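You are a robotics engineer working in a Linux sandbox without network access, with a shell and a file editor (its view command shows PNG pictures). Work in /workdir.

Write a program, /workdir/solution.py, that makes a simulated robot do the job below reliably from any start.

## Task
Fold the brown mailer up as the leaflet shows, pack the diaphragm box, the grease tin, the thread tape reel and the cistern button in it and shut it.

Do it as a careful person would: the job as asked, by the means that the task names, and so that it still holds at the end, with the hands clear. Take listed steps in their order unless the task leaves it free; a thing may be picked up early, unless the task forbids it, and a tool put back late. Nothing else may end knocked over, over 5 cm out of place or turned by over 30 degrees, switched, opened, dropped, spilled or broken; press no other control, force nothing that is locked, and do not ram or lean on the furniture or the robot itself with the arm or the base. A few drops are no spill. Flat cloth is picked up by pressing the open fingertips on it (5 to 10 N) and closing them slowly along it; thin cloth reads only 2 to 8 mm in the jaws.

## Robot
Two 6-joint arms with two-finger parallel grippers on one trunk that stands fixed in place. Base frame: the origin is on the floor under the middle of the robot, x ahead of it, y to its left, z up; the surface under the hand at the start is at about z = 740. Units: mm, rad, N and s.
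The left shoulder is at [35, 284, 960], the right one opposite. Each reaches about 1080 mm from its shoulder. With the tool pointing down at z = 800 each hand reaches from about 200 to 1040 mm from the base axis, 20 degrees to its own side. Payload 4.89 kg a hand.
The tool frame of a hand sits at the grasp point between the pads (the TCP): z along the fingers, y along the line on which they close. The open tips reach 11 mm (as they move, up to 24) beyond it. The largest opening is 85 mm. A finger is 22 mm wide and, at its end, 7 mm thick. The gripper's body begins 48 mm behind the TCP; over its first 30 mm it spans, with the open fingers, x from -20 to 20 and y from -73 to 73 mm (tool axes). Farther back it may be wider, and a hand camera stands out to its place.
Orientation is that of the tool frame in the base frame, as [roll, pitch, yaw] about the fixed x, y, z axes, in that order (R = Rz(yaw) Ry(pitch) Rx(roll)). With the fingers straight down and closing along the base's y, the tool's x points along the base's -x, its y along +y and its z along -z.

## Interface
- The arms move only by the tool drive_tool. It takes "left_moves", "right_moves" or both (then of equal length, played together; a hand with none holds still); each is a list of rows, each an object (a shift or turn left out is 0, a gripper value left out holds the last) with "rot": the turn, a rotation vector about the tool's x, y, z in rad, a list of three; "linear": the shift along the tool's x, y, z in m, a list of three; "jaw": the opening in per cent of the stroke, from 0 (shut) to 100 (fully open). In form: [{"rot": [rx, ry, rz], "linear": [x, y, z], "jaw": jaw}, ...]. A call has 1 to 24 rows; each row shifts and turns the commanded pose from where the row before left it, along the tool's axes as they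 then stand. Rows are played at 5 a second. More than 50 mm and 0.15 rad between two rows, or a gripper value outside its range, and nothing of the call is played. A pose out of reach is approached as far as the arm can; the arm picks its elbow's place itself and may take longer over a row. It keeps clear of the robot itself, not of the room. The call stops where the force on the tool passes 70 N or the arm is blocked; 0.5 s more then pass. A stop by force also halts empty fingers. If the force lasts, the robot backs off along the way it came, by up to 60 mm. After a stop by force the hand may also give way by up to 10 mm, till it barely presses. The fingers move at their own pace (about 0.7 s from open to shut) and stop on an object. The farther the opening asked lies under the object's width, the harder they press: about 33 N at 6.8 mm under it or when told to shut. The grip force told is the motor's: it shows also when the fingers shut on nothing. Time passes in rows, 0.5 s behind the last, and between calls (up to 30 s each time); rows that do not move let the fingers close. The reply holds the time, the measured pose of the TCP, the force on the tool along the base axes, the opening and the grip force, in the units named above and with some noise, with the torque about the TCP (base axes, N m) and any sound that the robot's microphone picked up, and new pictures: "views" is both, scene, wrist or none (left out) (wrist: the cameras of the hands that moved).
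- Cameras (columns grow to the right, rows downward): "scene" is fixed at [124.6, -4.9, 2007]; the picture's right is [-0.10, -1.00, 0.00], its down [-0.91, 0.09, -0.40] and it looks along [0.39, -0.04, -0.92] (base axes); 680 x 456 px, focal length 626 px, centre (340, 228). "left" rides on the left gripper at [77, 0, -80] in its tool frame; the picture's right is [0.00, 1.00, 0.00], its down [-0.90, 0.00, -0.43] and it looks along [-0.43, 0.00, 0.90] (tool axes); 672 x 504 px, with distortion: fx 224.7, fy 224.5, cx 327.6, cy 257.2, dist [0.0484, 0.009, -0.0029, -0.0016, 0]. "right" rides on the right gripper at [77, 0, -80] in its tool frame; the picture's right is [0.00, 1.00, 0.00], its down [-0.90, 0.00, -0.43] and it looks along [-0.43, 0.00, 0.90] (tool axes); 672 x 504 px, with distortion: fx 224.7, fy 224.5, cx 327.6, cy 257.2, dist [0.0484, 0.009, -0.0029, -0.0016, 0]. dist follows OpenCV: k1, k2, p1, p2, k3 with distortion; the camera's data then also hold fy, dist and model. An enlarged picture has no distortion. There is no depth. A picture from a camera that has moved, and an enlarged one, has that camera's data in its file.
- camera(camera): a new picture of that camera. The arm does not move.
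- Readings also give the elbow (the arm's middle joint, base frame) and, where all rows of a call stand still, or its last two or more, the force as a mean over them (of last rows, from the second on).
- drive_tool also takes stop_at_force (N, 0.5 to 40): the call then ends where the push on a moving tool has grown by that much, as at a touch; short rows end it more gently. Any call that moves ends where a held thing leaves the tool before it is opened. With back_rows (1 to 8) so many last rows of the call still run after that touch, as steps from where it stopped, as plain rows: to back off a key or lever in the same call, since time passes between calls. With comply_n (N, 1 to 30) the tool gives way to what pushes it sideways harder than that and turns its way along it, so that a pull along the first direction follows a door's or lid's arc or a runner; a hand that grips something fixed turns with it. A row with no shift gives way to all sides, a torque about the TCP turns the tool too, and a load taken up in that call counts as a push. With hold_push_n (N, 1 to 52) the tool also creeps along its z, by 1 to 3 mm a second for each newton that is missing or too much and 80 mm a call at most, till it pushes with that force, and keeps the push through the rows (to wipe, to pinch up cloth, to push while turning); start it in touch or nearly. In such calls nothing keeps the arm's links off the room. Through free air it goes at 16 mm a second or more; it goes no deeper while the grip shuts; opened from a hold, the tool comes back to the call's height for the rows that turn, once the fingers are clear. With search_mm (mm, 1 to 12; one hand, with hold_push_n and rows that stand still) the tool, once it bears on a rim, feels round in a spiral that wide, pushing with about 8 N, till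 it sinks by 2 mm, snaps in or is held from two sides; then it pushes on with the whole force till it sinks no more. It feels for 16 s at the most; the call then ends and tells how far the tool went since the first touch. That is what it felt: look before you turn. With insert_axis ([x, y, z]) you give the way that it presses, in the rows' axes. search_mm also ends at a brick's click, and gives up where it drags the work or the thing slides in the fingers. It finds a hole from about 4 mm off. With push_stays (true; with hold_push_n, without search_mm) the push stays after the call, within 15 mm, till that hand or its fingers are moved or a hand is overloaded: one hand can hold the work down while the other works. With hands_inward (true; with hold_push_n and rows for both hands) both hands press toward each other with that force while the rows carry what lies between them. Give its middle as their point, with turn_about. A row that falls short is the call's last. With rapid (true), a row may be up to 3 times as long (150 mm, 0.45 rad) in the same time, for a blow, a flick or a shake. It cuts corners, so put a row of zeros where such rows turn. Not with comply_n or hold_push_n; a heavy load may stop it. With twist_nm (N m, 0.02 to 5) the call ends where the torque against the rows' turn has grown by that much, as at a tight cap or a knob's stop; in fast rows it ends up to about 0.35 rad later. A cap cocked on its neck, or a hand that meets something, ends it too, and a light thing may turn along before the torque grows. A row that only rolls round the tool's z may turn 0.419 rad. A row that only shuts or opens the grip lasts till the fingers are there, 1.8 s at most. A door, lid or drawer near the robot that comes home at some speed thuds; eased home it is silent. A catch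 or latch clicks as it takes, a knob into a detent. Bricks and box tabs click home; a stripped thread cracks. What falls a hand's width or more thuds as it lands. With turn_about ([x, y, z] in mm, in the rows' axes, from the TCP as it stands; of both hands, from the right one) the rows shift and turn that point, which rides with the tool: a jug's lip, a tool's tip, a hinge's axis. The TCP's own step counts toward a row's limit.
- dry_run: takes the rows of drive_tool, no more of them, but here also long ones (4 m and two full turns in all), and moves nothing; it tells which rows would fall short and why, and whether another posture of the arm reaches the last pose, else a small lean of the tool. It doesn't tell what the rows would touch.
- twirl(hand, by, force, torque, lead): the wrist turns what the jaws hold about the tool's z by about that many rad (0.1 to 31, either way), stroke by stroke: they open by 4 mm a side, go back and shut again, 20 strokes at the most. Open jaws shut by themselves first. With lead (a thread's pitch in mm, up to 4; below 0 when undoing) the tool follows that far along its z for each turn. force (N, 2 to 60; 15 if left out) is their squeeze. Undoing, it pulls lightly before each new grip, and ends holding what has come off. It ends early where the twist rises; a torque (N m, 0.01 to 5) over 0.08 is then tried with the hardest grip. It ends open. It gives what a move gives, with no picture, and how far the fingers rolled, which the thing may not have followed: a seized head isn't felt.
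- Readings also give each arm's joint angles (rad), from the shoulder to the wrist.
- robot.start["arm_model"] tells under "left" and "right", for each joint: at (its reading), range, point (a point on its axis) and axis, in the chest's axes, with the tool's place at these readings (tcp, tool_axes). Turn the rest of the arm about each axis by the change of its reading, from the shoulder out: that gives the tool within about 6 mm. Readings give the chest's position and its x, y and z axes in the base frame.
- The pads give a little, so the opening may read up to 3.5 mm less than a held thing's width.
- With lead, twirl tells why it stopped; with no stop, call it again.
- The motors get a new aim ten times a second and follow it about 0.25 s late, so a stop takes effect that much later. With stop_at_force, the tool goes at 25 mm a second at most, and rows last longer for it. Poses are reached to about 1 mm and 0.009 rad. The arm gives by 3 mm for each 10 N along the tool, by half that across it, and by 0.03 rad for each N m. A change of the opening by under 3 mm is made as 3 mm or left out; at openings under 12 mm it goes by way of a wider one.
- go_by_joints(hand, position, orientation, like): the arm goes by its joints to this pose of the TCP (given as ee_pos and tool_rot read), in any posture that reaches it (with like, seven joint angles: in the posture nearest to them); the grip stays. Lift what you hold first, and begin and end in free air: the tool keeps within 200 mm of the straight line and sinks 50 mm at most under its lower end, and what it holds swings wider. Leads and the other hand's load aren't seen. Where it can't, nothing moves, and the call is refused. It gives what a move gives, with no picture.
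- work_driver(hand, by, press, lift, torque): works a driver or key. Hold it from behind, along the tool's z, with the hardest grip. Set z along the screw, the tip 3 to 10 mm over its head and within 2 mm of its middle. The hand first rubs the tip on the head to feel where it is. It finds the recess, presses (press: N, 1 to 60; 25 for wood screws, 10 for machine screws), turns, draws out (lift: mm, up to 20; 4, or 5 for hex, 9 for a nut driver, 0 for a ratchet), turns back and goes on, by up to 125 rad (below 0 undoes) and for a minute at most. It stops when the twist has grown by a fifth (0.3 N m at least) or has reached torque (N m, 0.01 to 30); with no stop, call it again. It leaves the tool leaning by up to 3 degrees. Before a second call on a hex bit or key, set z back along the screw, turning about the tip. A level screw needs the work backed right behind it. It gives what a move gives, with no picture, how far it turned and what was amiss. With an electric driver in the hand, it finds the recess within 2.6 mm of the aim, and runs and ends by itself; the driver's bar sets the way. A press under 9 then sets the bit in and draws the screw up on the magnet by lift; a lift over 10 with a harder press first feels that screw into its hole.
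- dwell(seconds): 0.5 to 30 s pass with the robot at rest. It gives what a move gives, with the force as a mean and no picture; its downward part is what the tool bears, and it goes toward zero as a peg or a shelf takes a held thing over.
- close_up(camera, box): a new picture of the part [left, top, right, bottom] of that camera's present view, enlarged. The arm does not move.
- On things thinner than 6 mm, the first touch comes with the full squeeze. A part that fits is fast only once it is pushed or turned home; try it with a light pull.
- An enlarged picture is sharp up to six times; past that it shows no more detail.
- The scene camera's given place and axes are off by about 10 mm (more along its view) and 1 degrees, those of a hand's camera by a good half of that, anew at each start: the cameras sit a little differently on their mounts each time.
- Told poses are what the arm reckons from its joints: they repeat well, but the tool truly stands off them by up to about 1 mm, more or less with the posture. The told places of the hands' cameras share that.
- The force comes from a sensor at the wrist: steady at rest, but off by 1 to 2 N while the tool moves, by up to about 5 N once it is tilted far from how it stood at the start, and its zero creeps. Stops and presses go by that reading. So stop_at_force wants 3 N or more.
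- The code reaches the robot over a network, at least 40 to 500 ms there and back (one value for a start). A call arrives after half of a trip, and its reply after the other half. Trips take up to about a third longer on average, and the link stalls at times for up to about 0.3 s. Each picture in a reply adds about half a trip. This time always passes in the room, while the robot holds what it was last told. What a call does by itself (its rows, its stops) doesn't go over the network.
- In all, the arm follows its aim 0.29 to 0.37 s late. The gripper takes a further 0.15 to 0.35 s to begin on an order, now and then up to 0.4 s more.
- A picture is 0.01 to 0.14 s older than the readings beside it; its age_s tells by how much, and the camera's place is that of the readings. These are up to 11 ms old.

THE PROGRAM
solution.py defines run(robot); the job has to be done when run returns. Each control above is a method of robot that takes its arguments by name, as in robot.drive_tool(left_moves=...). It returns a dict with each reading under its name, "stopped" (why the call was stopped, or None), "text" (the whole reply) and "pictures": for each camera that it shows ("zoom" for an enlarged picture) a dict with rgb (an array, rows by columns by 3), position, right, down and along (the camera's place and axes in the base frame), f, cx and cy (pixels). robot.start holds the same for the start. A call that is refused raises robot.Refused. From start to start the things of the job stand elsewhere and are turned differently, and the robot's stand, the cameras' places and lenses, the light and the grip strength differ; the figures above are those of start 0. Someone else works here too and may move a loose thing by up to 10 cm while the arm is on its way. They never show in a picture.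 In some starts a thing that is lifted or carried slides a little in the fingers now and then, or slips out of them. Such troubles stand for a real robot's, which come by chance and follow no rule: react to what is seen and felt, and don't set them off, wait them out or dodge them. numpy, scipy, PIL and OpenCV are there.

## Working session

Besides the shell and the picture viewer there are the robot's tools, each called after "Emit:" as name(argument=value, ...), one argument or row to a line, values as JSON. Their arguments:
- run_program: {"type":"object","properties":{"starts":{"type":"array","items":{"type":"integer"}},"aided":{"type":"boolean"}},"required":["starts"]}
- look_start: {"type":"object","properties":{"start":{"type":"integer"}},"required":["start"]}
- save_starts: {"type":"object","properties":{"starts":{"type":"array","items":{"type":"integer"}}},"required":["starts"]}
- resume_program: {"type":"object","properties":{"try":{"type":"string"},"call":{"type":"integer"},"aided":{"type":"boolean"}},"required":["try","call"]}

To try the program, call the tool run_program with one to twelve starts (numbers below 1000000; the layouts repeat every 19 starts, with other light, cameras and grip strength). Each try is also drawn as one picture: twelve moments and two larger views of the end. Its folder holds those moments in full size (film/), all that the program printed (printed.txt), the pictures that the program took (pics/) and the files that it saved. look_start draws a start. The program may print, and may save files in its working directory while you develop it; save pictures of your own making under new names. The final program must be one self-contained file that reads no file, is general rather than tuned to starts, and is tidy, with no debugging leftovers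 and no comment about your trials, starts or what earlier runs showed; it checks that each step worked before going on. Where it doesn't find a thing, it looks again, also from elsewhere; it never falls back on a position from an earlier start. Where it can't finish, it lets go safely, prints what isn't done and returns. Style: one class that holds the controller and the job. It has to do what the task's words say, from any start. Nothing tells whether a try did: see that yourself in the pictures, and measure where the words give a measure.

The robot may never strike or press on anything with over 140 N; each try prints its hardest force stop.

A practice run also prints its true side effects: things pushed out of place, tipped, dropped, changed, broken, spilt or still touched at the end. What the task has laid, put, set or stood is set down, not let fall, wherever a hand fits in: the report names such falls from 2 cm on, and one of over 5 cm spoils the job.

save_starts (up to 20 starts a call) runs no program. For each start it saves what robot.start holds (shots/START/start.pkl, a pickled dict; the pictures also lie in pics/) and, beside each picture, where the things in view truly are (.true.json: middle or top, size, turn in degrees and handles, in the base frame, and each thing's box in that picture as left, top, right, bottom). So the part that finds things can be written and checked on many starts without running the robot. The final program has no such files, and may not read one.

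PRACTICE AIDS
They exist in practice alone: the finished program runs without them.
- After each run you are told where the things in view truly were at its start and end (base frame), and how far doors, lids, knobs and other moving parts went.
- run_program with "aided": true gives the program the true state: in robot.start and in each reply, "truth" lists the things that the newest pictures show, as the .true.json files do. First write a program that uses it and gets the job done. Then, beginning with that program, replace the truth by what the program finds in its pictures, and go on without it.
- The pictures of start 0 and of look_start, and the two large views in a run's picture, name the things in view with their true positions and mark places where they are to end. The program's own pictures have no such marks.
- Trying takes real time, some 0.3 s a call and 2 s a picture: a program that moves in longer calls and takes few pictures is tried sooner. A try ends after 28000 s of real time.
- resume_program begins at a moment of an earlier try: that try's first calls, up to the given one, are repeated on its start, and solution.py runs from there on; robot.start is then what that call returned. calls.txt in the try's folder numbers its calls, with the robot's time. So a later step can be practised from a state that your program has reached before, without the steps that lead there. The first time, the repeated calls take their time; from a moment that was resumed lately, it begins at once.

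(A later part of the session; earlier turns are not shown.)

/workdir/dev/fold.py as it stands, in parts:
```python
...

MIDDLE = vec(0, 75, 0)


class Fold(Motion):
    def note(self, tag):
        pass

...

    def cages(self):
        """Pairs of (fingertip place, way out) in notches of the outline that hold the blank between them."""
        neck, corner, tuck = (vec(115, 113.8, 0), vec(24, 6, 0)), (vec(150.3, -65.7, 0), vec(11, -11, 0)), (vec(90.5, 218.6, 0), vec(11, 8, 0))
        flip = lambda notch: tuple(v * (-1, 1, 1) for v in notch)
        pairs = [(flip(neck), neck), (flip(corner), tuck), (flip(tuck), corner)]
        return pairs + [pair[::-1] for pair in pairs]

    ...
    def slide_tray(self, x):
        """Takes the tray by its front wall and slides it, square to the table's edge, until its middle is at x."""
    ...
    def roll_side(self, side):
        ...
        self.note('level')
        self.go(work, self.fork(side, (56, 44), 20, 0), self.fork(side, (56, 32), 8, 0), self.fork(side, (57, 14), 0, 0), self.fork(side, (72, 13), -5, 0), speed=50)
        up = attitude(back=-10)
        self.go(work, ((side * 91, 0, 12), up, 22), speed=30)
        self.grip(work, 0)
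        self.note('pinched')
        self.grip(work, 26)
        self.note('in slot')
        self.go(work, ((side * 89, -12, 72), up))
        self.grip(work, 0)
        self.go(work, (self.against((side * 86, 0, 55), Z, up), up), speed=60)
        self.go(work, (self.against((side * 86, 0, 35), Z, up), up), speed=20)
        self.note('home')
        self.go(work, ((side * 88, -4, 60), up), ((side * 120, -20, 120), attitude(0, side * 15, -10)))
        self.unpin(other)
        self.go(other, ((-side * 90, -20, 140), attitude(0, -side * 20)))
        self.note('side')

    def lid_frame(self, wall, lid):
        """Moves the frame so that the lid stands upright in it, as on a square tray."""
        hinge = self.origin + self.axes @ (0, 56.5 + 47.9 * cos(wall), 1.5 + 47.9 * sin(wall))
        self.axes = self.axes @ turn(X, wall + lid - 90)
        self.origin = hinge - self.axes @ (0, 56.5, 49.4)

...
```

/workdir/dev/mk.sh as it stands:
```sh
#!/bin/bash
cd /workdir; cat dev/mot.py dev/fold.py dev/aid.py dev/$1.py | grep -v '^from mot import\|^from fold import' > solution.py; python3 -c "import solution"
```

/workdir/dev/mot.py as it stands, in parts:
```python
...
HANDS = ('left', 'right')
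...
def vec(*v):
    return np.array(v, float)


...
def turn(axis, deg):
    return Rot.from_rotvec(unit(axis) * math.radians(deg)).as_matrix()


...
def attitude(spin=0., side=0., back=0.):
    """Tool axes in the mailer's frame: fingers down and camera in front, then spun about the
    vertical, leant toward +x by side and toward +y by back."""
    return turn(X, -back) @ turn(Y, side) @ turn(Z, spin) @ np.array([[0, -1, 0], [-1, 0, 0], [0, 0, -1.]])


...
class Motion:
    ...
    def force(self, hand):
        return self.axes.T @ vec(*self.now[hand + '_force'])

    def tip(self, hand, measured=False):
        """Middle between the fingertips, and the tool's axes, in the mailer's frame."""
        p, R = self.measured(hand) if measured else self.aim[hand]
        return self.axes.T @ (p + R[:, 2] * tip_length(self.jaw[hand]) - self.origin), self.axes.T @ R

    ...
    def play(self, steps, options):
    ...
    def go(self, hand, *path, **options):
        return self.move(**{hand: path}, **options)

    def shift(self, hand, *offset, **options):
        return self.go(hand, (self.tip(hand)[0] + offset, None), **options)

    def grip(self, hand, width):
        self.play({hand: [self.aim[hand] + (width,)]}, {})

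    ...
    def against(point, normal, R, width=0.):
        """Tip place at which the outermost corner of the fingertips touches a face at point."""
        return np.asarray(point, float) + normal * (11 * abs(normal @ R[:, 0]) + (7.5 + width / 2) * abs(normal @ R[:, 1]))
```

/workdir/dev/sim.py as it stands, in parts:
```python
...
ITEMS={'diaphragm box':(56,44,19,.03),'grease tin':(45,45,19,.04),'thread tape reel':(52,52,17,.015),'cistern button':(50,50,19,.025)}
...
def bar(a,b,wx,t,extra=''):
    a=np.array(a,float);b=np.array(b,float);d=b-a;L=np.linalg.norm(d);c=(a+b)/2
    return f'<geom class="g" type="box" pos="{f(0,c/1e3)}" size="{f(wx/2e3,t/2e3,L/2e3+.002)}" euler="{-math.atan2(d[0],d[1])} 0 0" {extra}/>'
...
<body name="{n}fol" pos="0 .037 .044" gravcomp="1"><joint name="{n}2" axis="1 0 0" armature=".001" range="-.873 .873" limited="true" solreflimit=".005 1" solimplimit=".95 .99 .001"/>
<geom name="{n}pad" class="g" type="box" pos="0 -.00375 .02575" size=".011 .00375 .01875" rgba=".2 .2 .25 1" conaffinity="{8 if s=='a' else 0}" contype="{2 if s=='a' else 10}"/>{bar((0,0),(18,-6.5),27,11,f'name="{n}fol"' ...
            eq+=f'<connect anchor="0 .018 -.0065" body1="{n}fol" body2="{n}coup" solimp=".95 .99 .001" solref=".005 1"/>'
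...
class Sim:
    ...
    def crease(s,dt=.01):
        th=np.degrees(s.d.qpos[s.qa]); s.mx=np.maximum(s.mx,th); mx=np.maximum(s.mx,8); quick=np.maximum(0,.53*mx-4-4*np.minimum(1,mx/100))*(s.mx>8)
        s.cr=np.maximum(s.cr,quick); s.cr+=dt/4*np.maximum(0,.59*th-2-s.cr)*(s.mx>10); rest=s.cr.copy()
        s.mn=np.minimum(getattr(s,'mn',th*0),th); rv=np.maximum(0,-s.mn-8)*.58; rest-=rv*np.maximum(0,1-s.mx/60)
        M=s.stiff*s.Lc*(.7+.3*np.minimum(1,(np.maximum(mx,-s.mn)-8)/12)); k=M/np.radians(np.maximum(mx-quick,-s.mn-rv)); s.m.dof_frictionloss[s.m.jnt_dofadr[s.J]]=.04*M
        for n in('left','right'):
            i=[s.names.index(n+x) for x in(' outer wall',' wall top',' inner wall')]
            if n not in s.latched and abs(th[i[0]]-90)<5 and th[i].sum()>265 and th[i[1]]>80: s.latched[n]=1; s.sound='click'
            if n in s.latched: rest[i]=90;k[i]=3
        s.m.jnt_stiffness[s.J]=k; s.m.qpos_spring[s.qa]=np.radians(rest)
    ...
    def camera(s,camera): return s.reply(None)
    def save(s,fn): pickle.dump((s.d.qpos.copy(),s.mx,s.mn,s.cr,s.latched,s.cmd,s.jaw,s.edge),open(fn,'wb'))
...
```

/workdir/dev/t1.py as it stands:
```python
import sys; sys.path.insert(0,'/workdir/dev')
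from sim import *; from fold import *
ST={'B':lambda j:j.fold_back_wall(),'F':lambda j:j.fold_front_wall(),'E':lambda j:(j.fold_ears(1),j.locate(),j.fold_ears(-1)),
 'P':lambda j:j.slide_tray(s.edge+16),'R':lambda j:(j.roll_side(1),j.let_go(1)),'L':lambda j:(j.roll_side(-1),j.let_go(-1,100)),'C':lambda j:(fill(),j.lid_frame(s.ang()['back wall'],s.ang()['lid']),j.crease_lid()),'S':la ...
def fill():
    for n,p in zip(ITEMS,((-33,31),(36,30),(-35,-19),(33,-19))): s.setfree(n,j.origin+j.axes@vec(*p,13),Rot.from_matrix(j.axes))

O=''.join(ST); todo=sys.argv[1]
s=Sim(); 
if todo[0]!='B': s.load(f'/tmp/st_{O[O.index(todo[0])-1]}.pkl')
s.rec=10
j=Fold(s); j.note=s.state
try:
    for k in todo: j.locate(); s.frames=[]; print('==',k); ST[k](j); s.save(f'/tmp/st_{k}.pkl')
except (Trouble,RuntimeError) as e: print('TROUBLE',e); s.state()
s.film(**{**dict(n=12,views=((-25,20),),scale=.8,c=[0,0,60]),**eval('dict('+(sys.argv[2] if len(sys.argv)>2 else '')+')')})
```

View /tmp/a.png

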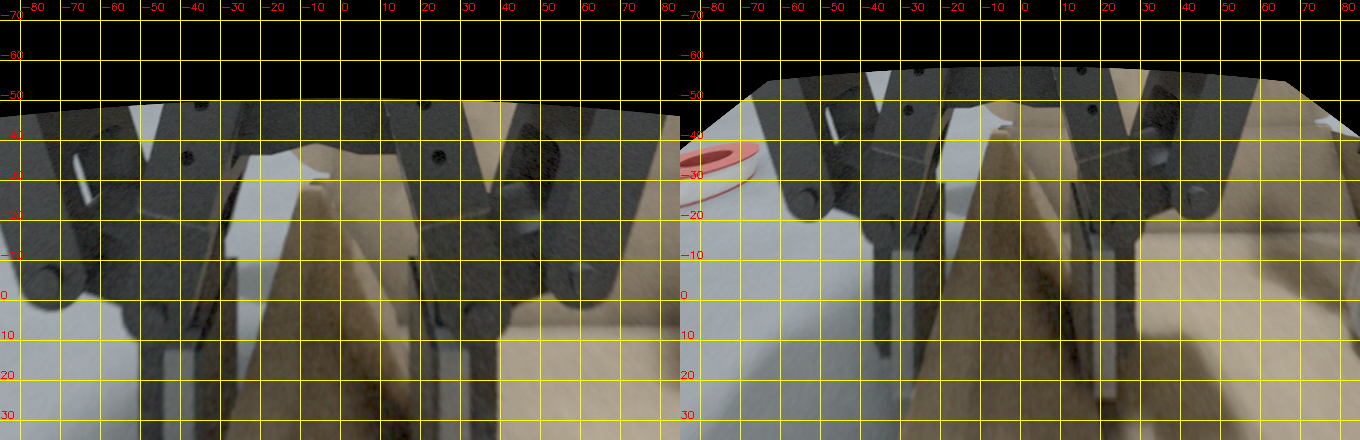

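```bash
cd /workdir; python3 - <<'E'
s=open('dev/sim.py').read()
s=s.replace("{bar((1,3),(1,17),20,6,","{bar((3,3),(3,31),16,6,")
open('dev/sim.py','w').write(s)
s=open('dev/fold.py').read()
s=s.replace('''        self.go(work, ((side * 89, -12, 72), up))
        self.grip(work, 0)
        self.go(work, (self.against((side * 86, 0, 55), Z, up), up), speed=60)
        self.go(work, (self.against((side * 86, 0, 35), Z, up), up), speed=20)
        self.note('home')
        self.go(work, ((side * 88, -4, 60), up), ((side * 120, -20, 120), attitude(0, side * 15, -10)))
''','''        R = attitude(side * 90, 0, -10)
        self.go(work, ((side * 89, -12, 72), up), ((side * 89, -22, 76), attitude(side * 45, 0, -12), 0), ((side * 88, -12, 72), R))
        self.go(work, (self.against((side * 87, -7, 55), Z, R), R), speed=60)
        self.go(work, (self.against((side * 87, -7, 35), Z, R), R), speed=20)
        self.note('home')
        self.go(work, ((side * 88, -9, 60), R), ((side * 150, -35, 120), attitude(side * 45, side * 15, -10)))
''')
s=s.replace("    def lid_frame(",'''    def pick(self, hand, name):
        place, yaw = self.find(name)
        width = ITEMS[name][0]
        away = self.axes.T @ (place - (60, 420 if hand == 'left' else -420, 740))
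        spin = math.degrees(math.atan2(-away[0], away[1]))
        if name == BOX:
            spin += (yaw - spin + 90) % 180 - 90
        R, p = turn(Z, spin) @ attitude(back=-12), self.axes.T @ (place - self.origin) * (1, 1, 0)
        self.go(hand, (p + 110 * Z, R, min(85, width + 30)), (p + 35 * Z, R))
        self.go(hand, (p + 7.5 * Z, R), speed=60)
        self.go(hand, (p + 7.5 * Z, R, width + 4))
        self.play({hand: [self.aim[hand] + (width - 8,)]}, {})
        print(name, 'held', self.now[hand + '_grip_width'], self.now[hand + '_grasp_force'], self.tip(hand, True)[0])
        self.carrying = True
        self.shift(hand, 0, 0, 100, speed=120)

    def pack(self, name, floor):
        side = ITEMS[name][2]
        hand, R, width = HANDS[side > 0], attitude(back=-12), ITEMS[name][0]
        self.pick(hand, name)
        p = vec(33 if side > 0 else -36, 4, floor + 7.5)
        self.go(hand, ((side * 230, -15, 110), R), ((p[0], p[1] - 12, 100), R), ((p[0], p[1], 68), R))
        self.go(hand, (p + 9 * Z, R), speed=80)
        touched = not self.go(hand, (p - 5 * Z, R), speed=10, stop_at_force=4)
        print(name, 'down', touched, self.now[hand + '_grip_width'], self.tip(hand, True)[0], self.force(hand))
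        self.carrying = False
        self.shift(hand, 0, 0, .5)
        self.grip(hand, width + 8)
        self.go(hand, ((p[0], p[1], 70), R), ((p[0], -20, 100), R), ((side * 230, -25, 120), R))
        self.note(name)

    def lid_frame(''')
s=s.replace("MIDDLE = vec(0, 75, 0)\n","MIDDLE = vec(0, 75, 0)\nBOX, TIN, REEL, BUTTON = 'diaphragm box', 'grease tin', 'thread tape reel', 'cistern button'\nITEMS = {BOX: (44, 19, -1), TIN: (45, 19, -1), REEL: (52, 17, 1), BUTTON: (50, 19, 1)}\n")
s=s.replace("    def cages(self):","""    def find(self, name):
        t = {t['name']: t for t in self.robot.camera(camera='scene')['truth']}[name]
        return vec(*t['centre']), t['yaw']

    def cages(self):""")
open('dev/fold.py','w').write(s)
s=open('dev/t1.py').read()
s=s.replace("from sim import *; from fold import *","from fold import *; from sim import Sim, Rot")
s=s.replace("'R':lambda j:(j.roll_side(1),j.let_go(1)),'L':lambda j:(j.roll_side(-1),j.let_go(-1,100)),'C':lambda j:(fill(),","'R':lambda j:j.roll_side(1),'L':lambda j:(j.roll_side(-1),j.slide_tray(s.edge+100)),'K':lambda j:[j.pack(n,f) for n,f in ((REEL,3),(BOX,3),(BUTTON,20),(TIN,22))],'C':lambda j:(")
open('dev/t1.py','w').write(s)
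s=open('dev/sim.py').read()
s=s.replace("th[i[1]]>80","th[i[1]]>70")
open('dev/sim.py','w').write(s)
E
python3 - <<'E'
import sys; sys.path.insert(0,'/workdir/dev')
from sim import *
rest={'front wall':90,'back wall':89}
for n in('left','right'):
    rest.update({n+' front ear':89.5,n+' back ear':89.5})
s=Sim(rest=rest,pose=(436,0,-90))
s.save('/tmp/st_P.pkl')
E
timeout 550 python3 dev/t1.py RLK | cut -c1-300 | sed 's/[LR][FB]E=[0-9]* //g'
```

```text
== R
[upright] t=9.9 (16.2,1.0,-0.2) yaw -89.9 tilt 0.1 | FW=90 BW=89 ROW=85 RWT=5 RIW=4 | F 0,0,29 -0,-1,-0 | L.pad>base:29 R.fol2>RIW:1 R.pad>RIW:2  
      near R.palm~table:4
[level] t=11.9 (16.2,1.5,-0.2) yaw -90.0 tilt 0.1 | FW=90 BW=89 ROW=91 RWT=74 RIW=13 | F 0,0,29 -0,-1,4 | L.pad>base:29 R.pad>RIW:4  
[pinched] t=16.0 (16.3,0.7,-0.2) yaw -89.9 tilt 0.1 | FW=90 BW=89 ROW=89 RWT=91 RIW=91 | F 0,-0,29 -0,1,-0 | L.pad>base:30 R.pad>RIW:32 R.pad>ROW:13  
      near R.link~RWT:3 R.link~RIW:2 R.link~ROW:2
[in slot] t=17.1 (16.3,0.6,-0.2) yaw -89.9 tilt 0.1 | FW=90 BW=89 ROW=90 RWT=90 RIW=90 | F -0,-0,29 -0,0,-0 | L.pad>base:29 R.pad>ROW:13 R.pad>RIW:23  
      near R.link~RWT:3 R.link~RIW:2 R.link~ROW:2
[home] t=23.1 (16.3,0.6,-0.3) yaw -89.9 tilt 0.2 | FW=90 BW=89 ROW=91 RWT=91 RIW=90 | F -0,-0,29 -0,1,33 | L.pad>base:29 R.pad>RWT:22  
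[side] t=28.3 (16.3,0.6,-0.0) yaw -89.9 tilt 0.0 | FW=90 BW=89 ROW=90 RWT=90 RIW=90 | F -0,-0,0 0,-0,0 | L.pad>base:29 R.pad>RWT:22  
== L
[upright] t=37.1 (16.5,-0.8,-0.2) yaw -90.0 tilt 0.1 | FW=90 BW=89 ROW=90 RWT=90 RIW=90 LOW=85 LWT=5 LIW=4 | F -0,1,-0 0,-0,29 | R.pad>base:29 L.fol2>LIW:1 L.pad>LIW:2  
      near R.coup~RIW:4 R.coup~RWT:4 L.palm~table:4
[level] t=39.1 (16.6,-1.4,-0.2) yaw -90.0 tilt 0.1 | FW=90 BW=89 ROW=90 RWT=90 RIW=90 LOW=91 LWT=74 LIW=13 | F -0,1,4 -0,-1,29 | R.pad>base:29 L.pad>LIW:4  
      near R.coup~RWT:4 R.coup~RIW:4
[pinched] t=43.2 (16.6,-0.3,-0.2) yaw -90.1 tilt 0.1 | FW=90 BW=89 ROW=90 RWT=90 RIW=90 LOW=89 LWT=91 LIW=91 | F -0,-5,-0 0,1,29 | R.pad>base:29 L.pad>LIW:23 L.pad>LOW:13  
      near R.coup~RWT:4 R.coup~RIW:4 L.link~LOW:3 L.link~LWT:3 L.link~LIW:2
[in slot] t=44.3 (16.6,-0.1,-0.2) yaw -90.0 tilt 0.1 | FW=90 BW=89 ROW=90 RWT=90 RIW=90 LOW=90 LWT=90 LIW=90 | F -0,-0,-0 0,0,29 | R.pad>base:29 L.pad>LOW:13 L.pad>LIW:23  
      near L.link~LOW:2 L.link~LWT:3 L.link~LIW:2 R.coup~RWT:4 R.coup~RIW:4
[home] t=50.3 (16.6,-0.1,-0.4) yaw -90.1 tilt 0.3 | FW=90 BW=89 ROW=90 RWT=90 RIW=90 LOW=91 LWT=91 LIW=90 | F -0,-1,33 -0,0,29 | R.pad>base:29 L.pad>LWT:22  
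      near R.coup~RIW:4 R.coup~RWT:4
[side] t=55.5 (16.6,-0.1,-0.0) yaw -90.0 tilt 0.0 | FW=90 BW=89 ROW=90 RWT=90 RIW=90 LOW=90 LWT=90 LIW=90 | F -0,0,0 -0,-0,0 | R.pad>base:29 L.pad>LWT:22  
      near R.coup~RWT:4 R.coup~RIW:4
[wall held] t=61.1 (16.3,0.0,-0.0) yaw -89.9 tilt 0.0 | FW=90 BW=89 ROW=90 RWT=90 RIW=90 LOW=90 LWT=90 LIW=90 | F -0,-0,-0 -0,-0,0 | R.pad>FW:17  
== K
thread tape reel held 50.37349660423253 27.000000000000004 [4.50157078e+02 3.51511432e-01 5.89225110e+00]
thread tape reel down False 50.406394173392904 [33.00061991  4.00268041  8.77051689] [0.01169764 0.30972799 7.10533481]
[thread tape reel] t=84.9 (99.1,-2.1,-0.0) yaw -89.6 tilt 0.0 | FW=90 BW=88 ROW=90 RWT=90 RIW=90 LOW=90 LWT=90 LIW=90 | F -0,-0,0 -0,0,0 | R.pad>FW:17 R.pad>thread tape reel:22 R.fol>RWT:2  
      near R.fol~RWT:-0 R.fol~RIW:1 R.coup~RWT:3 R.coup~RIW:4 R.fol~ROW:3 R.coup~ROW:5
diaphragm box held 42.76259656389792 27.000000000000004 [-449.85905029    0.68640058    6.31706706]
diaphragm box down False 42.80011657933605 [-35.98299393   3.99571165   8.92455507] [-0.02518039 -0.03925158  7.4656221 ]
[diaphragm box] t=103.5 (97.9,1.0,-0.0) yaw -90.2 tilt 0.0 | FW=90 BW=88 ROW=90 RWT=90 RIW=90 LOW=90 LWT=90 LIW=90 | F 0,-0,0 -0,0,0 | L.pad>diaphragm box:23 L.fol>LWT:3  
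      near L.fol~LWT:-0 L.fol~LIW:1 L.coup~LWT:2 L.fol~LOW:3 L.coup~LOW:4 L.coup~LIW:4
cistern button held 48.67001698234856 27.000000000000004 [450.17082779 100.32303679   5.98435277]
cistern button down False 48.658418125472735 [32.99990011  4.02272786 25.70379749] [-0.0090976   0.05412487  6.91186009]
[cistern button] t=121.7 (97.9,1.0,-0.0) yaw -90.2 tilt 0.0 | FW=90 BW=88 ROW=90 RWT=90 RIW=90 LOW=90 LWT=90 LIW=90 | F 0,-0,0 0,0,0 | R.pad>cistern button:24  
grease tin held 44.0248474151723 27.000000000000004 [-449.7857984   100.62409377    6.209796  ]
grease tin down False 44.042747462795234 [-35.99546973   4.01448392  27.96178508] [-0.0175611  -0.01751585  7.55801312]
[grease tin] t=140.0 (97.9,1.0,-0.0) yaw -90.2 tilt 0.0 | FW=90 BW=88 ROW=90 RWT=90 RIW=90 LOW=90 LWT=90 LIW=90 | F 0,-0,0 0,0,0 | L.pad>grease tin:15  
```

```bash
cd /workdir; ls; wc -l dev/*.py; cat dev/mk.sh
```

```text
dev
pics
runs
shots
solution.py
start0
   30 dev/aid.py
   18 dev/e1.py
   17 dev/e10.py
    8 dev/e11.py
   27 dev/e2.py
   14 dev/e3.py
   31 dev/e4.py
   19 dev/e5.py
   35 dev/e6.py
   33 dev/e7.py
   27 dev/e8.py
   15 dev/e9.py
   25 dev/edge0.py
  308 dev/fold.py
   17 dev/geom.py
   24 dev/kin.py
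   88 dev/lib0.py
  132 dev/mot.py
    7 dev/sheet.py
  238 dev/sim.py
    8 dev/t0.py
   16 dev/t1.py
   11 dev/t2.py
   12 dev/t3.py
   21 dev/topdown.py
 1181 total
#!/bin/bash
cd /workdir; cat dev/mot.py dev/fold.py dev/aid.py dev/$1.py | grep -v '^from mot import\|^from fold import' > solution.py; python3 -c "import solution"
```

```bash
cd /workdir; cat dev/mot.py; cat dev/aid.py; cat dev/e9.py; cat dev/e11.py
```

```text
import math
import re
import numpy as np
from scipy.spatial.transform import Rotation as Rot

HANDS = ('left', 'right')
X, Y, Z = np.eye(3)


def vec(*v):
    return np.array(v, float)


def unit(v):
    v = np.asarray(v, float)
    return v / np.linalg.norm(v)


def turn(axis, deg):
    return Rot.from_rotvec(unit(axis) * math.radians(deg)).as_matrix()


def sin(deg):
    return math.sin(math.radians(deg))


def cos(deg):
    return math.cos(math.radians(deg))


def attitude(spin=0., side=0., back=0.):
    """Tool axes in the mailer's frame: fingers down and camera in front, then spun about the
    vertical, leant toward +x by side and toward +y by back."""
    return turn(X, -back) @ turn(Y, side) @ turn(Z, spin) @ np.array([[0, -1, 0], [-1, 0, 0], [0, 0, -1.]])


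def tip_length(width):
    """How far the fingertips reach beyond the TCP at this opening."""
    return math.sqrt(57.5 ** 2 - (width / 2 - 5.7) ** 2) - 33


class Trouble(Exception):
    pass


class Motion:
    def __init__(self, robot):
        self.robot = robot
        self.now = robot.start
        self.carrying = False
        self.aim = {h: self.measured(h) for h in HANDS}
        self.jaw = {h: min(85., self.now[h + '_grip_width']) for h in HANDS}
        self.origin, self.axes = vec(0, 0, 740), turn(Z, -90)

    def measured(self, hand):
        return vec(*self.now[hand + '_ee_pos']), Rot.from_euler('xyz', self.now[hand + '_tool_rot']).as_matrix()

    def force(self, hand):
        return self.axes.T @ vec(*self.now[hand + '_force'])

    def tip(self, hand, measured=False):
        """Middle between the fingertips, and the tool's axes, in the mailer's frame."""
        p, R = self.measured(hand) if measured else self.aim[hand]
        return self.axes.T @ (p + R[:, 2] * tip_length(self.jaw[hand]) - self.origin), self.axes.T @ R

    def move(self, left=None, right=None, speed=200., rate=40., **options):
        """Plays paths of (tip, axes[, opening]) in the mailer's frame; two paths run in step."""
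        paths = {h: p for h, p in zip(HANDS, (left, right)) if p}
        at = {h: self.tip(h) + (self.jaw[h],) for h in paths}
        steps = {h: [] for h in paths}
        for i in range(max(map(len, paths.values()))):
            goal, count = {}, 1
            for h, path in paths.items():
                point = path[min(i, len(path) - 1)]
                p, R = np.asarray(point[0], float), at[h][1] if point[1] is None else point[1]
                spin = Rot.from_matrix(at[h][1].T @ R).as_rotvec()
                goal[h] = p, R, point[2] if len(point) > 2 else at[h][2], spin
                way = np.linalg.norm(p - at[h][0])
                count = max(count, math.ceil(way * 5 / speed - 1e-6), math.ceil((way + 25 * np.linalg.norm(spin)) / 36),
                            math.ceil(math.degrees(np.linalg.norm(spin)) * 5 / rate - 1e-6))
            for h, (p, R, width, spin) in goal.items():
                p0, R0, width0 = at[h]
                for k in np.arange(1, count + 1) / count:
                    Rk = self.axes @ R0 @ Rot.from_rotvec(spin * k).as_matrix()
                    reach = tip_length(width0) * (1 - k) + tip_length(width) * k
                    steps[h].append((self.origin + self.axes @ (p0 + (p - p0) * k) - Rk[:, 2] * reach, Rk, width))
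                at[h] = p, R, width
        done = 0
        while done < len(steps[h]):
            stopped = self.play({h: s[done:done + 24] for h, s in steps.items()}, options)
            if not stopped:
                done += 24
            elif 'left the tool' in stopped and not self.carrying:
                done += max(0, int(re.search(r'row (\d+)', stopped).group(1)) - 1) if 'row' in stopped else 0
            elif 'stop_at_force' in options:
                return False
            else:
                raise Trouble(stopped)
        return True

    def play(self, steps, options):
        moves = {}
        for h, poses in steps.items():
            (p0, R0), rows = self.aim[h], []
            for p, R, width in poses:
                rows.append({'linear': (R0.T @ (p - p0) / 1000).tolist(), 'rot': Rot.from_matrix(R0.T @ R).as_rotvec().tolist()})
                if width != self.jaw[h]:
                    rows[-1]['jaw'], self.jaw[h] = width / .85, width
                p0, R0 = p, R
            moves[h + '_moves'], self.aim[h] = rows, (p0, R0)
        self.now = self.robot.drive_tool(**moves, **options)
        extra = [l for l in self.now['text'].split('\n') if l and (not l.startswith(('clock', 'left', 'right', 'chest', 'stops so far')) or 'click' in l or 'sound' in l)]
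        if extra and not (self.now['stopped'] and ('stop_at_force' in options or 'left the tool' in self.now['stopped'])):
            print('   TEXT', ' '.join(extra)[:300])
        if self.now['stopped']:
            for h in steps:
                self.aim[h] = self.measured(h)
        return self.now['stopped']

    def go(self, hand, *path, **options):
        return self.move(**{hand: path}, **options)

    def shift(self, hand, *offset, **options):
        return self.go(hand, (self.tip(hand)[0] + offset, None), **options)

    def grip(self, hand, width):
        self.play({hand: [self.aim[hand] + (width,)]}, {})

    @staticmethod
    def against(point, normal, R, width=0.):
        """Tip place at which the outermost corner of the fingertips touches a face at point."""
        return np.asarray(point, float) + normal * (11 * abs(normal @ R[:, 0]) + (7.5 + width / 2) * abs(normal @ R[:, 1]))
class Aid(Fold):
    edge = 520
    def truth(self, cam='scene'):
        r = self.robot.camera(camera=cam); tr = r['truth']; tr = tr['things'] if isinstance(tr, dict) else tr
        self.T = {t['name'].replace('brown mailer ', ''): t for t in tr}
        if 'scene' in r['pictures']: self.sc = r['pictures']['scene']
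        return self.T
    def locate(self, fresh=True):
        for cam in ('scene', 'left', 'right'):
            if fresh: self.truth(cam)
            fresh = True
            if 'brown mailer' in self.T: break
        t = self.T['brown mailer']
        self.origin, self.axes = vec(t['centre'][0], t['centre'][1], 740), turn(Z, t['yaw'])
    def zoom(self, half=200, p=(0, 20, 40)):
        if not hasattr(self, 'sc'): self.truth()
        c = self.sc; d = self.origin + self.axes @ p - c['position']; z = d @ c['along']
        u = c['cx'] + c['f'] * (d @ c['right']) / z; v = c['cy'] + c['f'] * (d @ c['down']) / z; a = half * c['f'] / z
        r = self.robot.close_up(camera='scene', box=[max(0, int(u - a)), max(0, int(v - a * .67)), min(680, int(u + a)), min(456, int(v + a * .67))])
        tr = r['truth']; tr = tr['things'] if isinstance(tr, dict) else tr
        self.T = {t['name'].replace('brown mailer ', ''): t for t in tr}
    def note(self, tag, cam=None):
        if tag in ('front ear', 'back ear', 'wall held', 'upright', 'level', 'side'): return
        if tag == 'pressed': cam = 'right'
        if tag in ('pinched', 'in slot', 'home'): cam = 'right' if self.tip('right')[0][0] > 60 else 'left'
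        self.truth(cam) if cam else self.zoom()
        m = self.T.get('brown mailer'); ab = lambda n: ''.join(w[0] for w in n.split()).upper() if ' ' in n else n
        print(f"[{tag}] t={self.now['clock']:.0f}", f"({m['centre'][0] - self.edge:.0f},{m['centre'][1]:.0f},{m['centre'][2]:.0f}) {m['yaw']:.0f} {m['tilt']}" if m else '', '|',
              ' '.join(f"{ab(n)}={t['now']:.0f}" for n, t in sorted(self.T.items()) if abs(t.get('now', 0)) > 1.5), '|',
              *[','.join(f'{v:.0f}' for v in self.force(h)) for h in HANDS])
def run(robot):
    j = Aid(robot)
    try:
        j.locate(); j.fold_back_wall()
        j.locate(); j.fold_front_wall()
        j.locate(); j.fold_ears(1)
        j.locate(False); j.fold_ears(-1)
        j.locate(False); j.slide_tray(j.edge + 16)
        j.locate(); j.roll_side(1)
        j.note('x', 'left')
        if j.T['right wall top']['now'] < 82: return
        j.let_go(1)
        j.locate(); j.roll_side(-1)
    except Trouble as e:
        print('TROUBLE', e); j.note('x')
def run(robot):
    j = Aid(robot)
    try:
        j.locate(); j.roll_side(1)
        j.locate(False); j.roll_side(-1)
        j.locate(False); j.slide_tray(j.edge + 100); j.note('slid')
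    except Trouble as e:
        print('TROUBLE', e); j.note('x')
```

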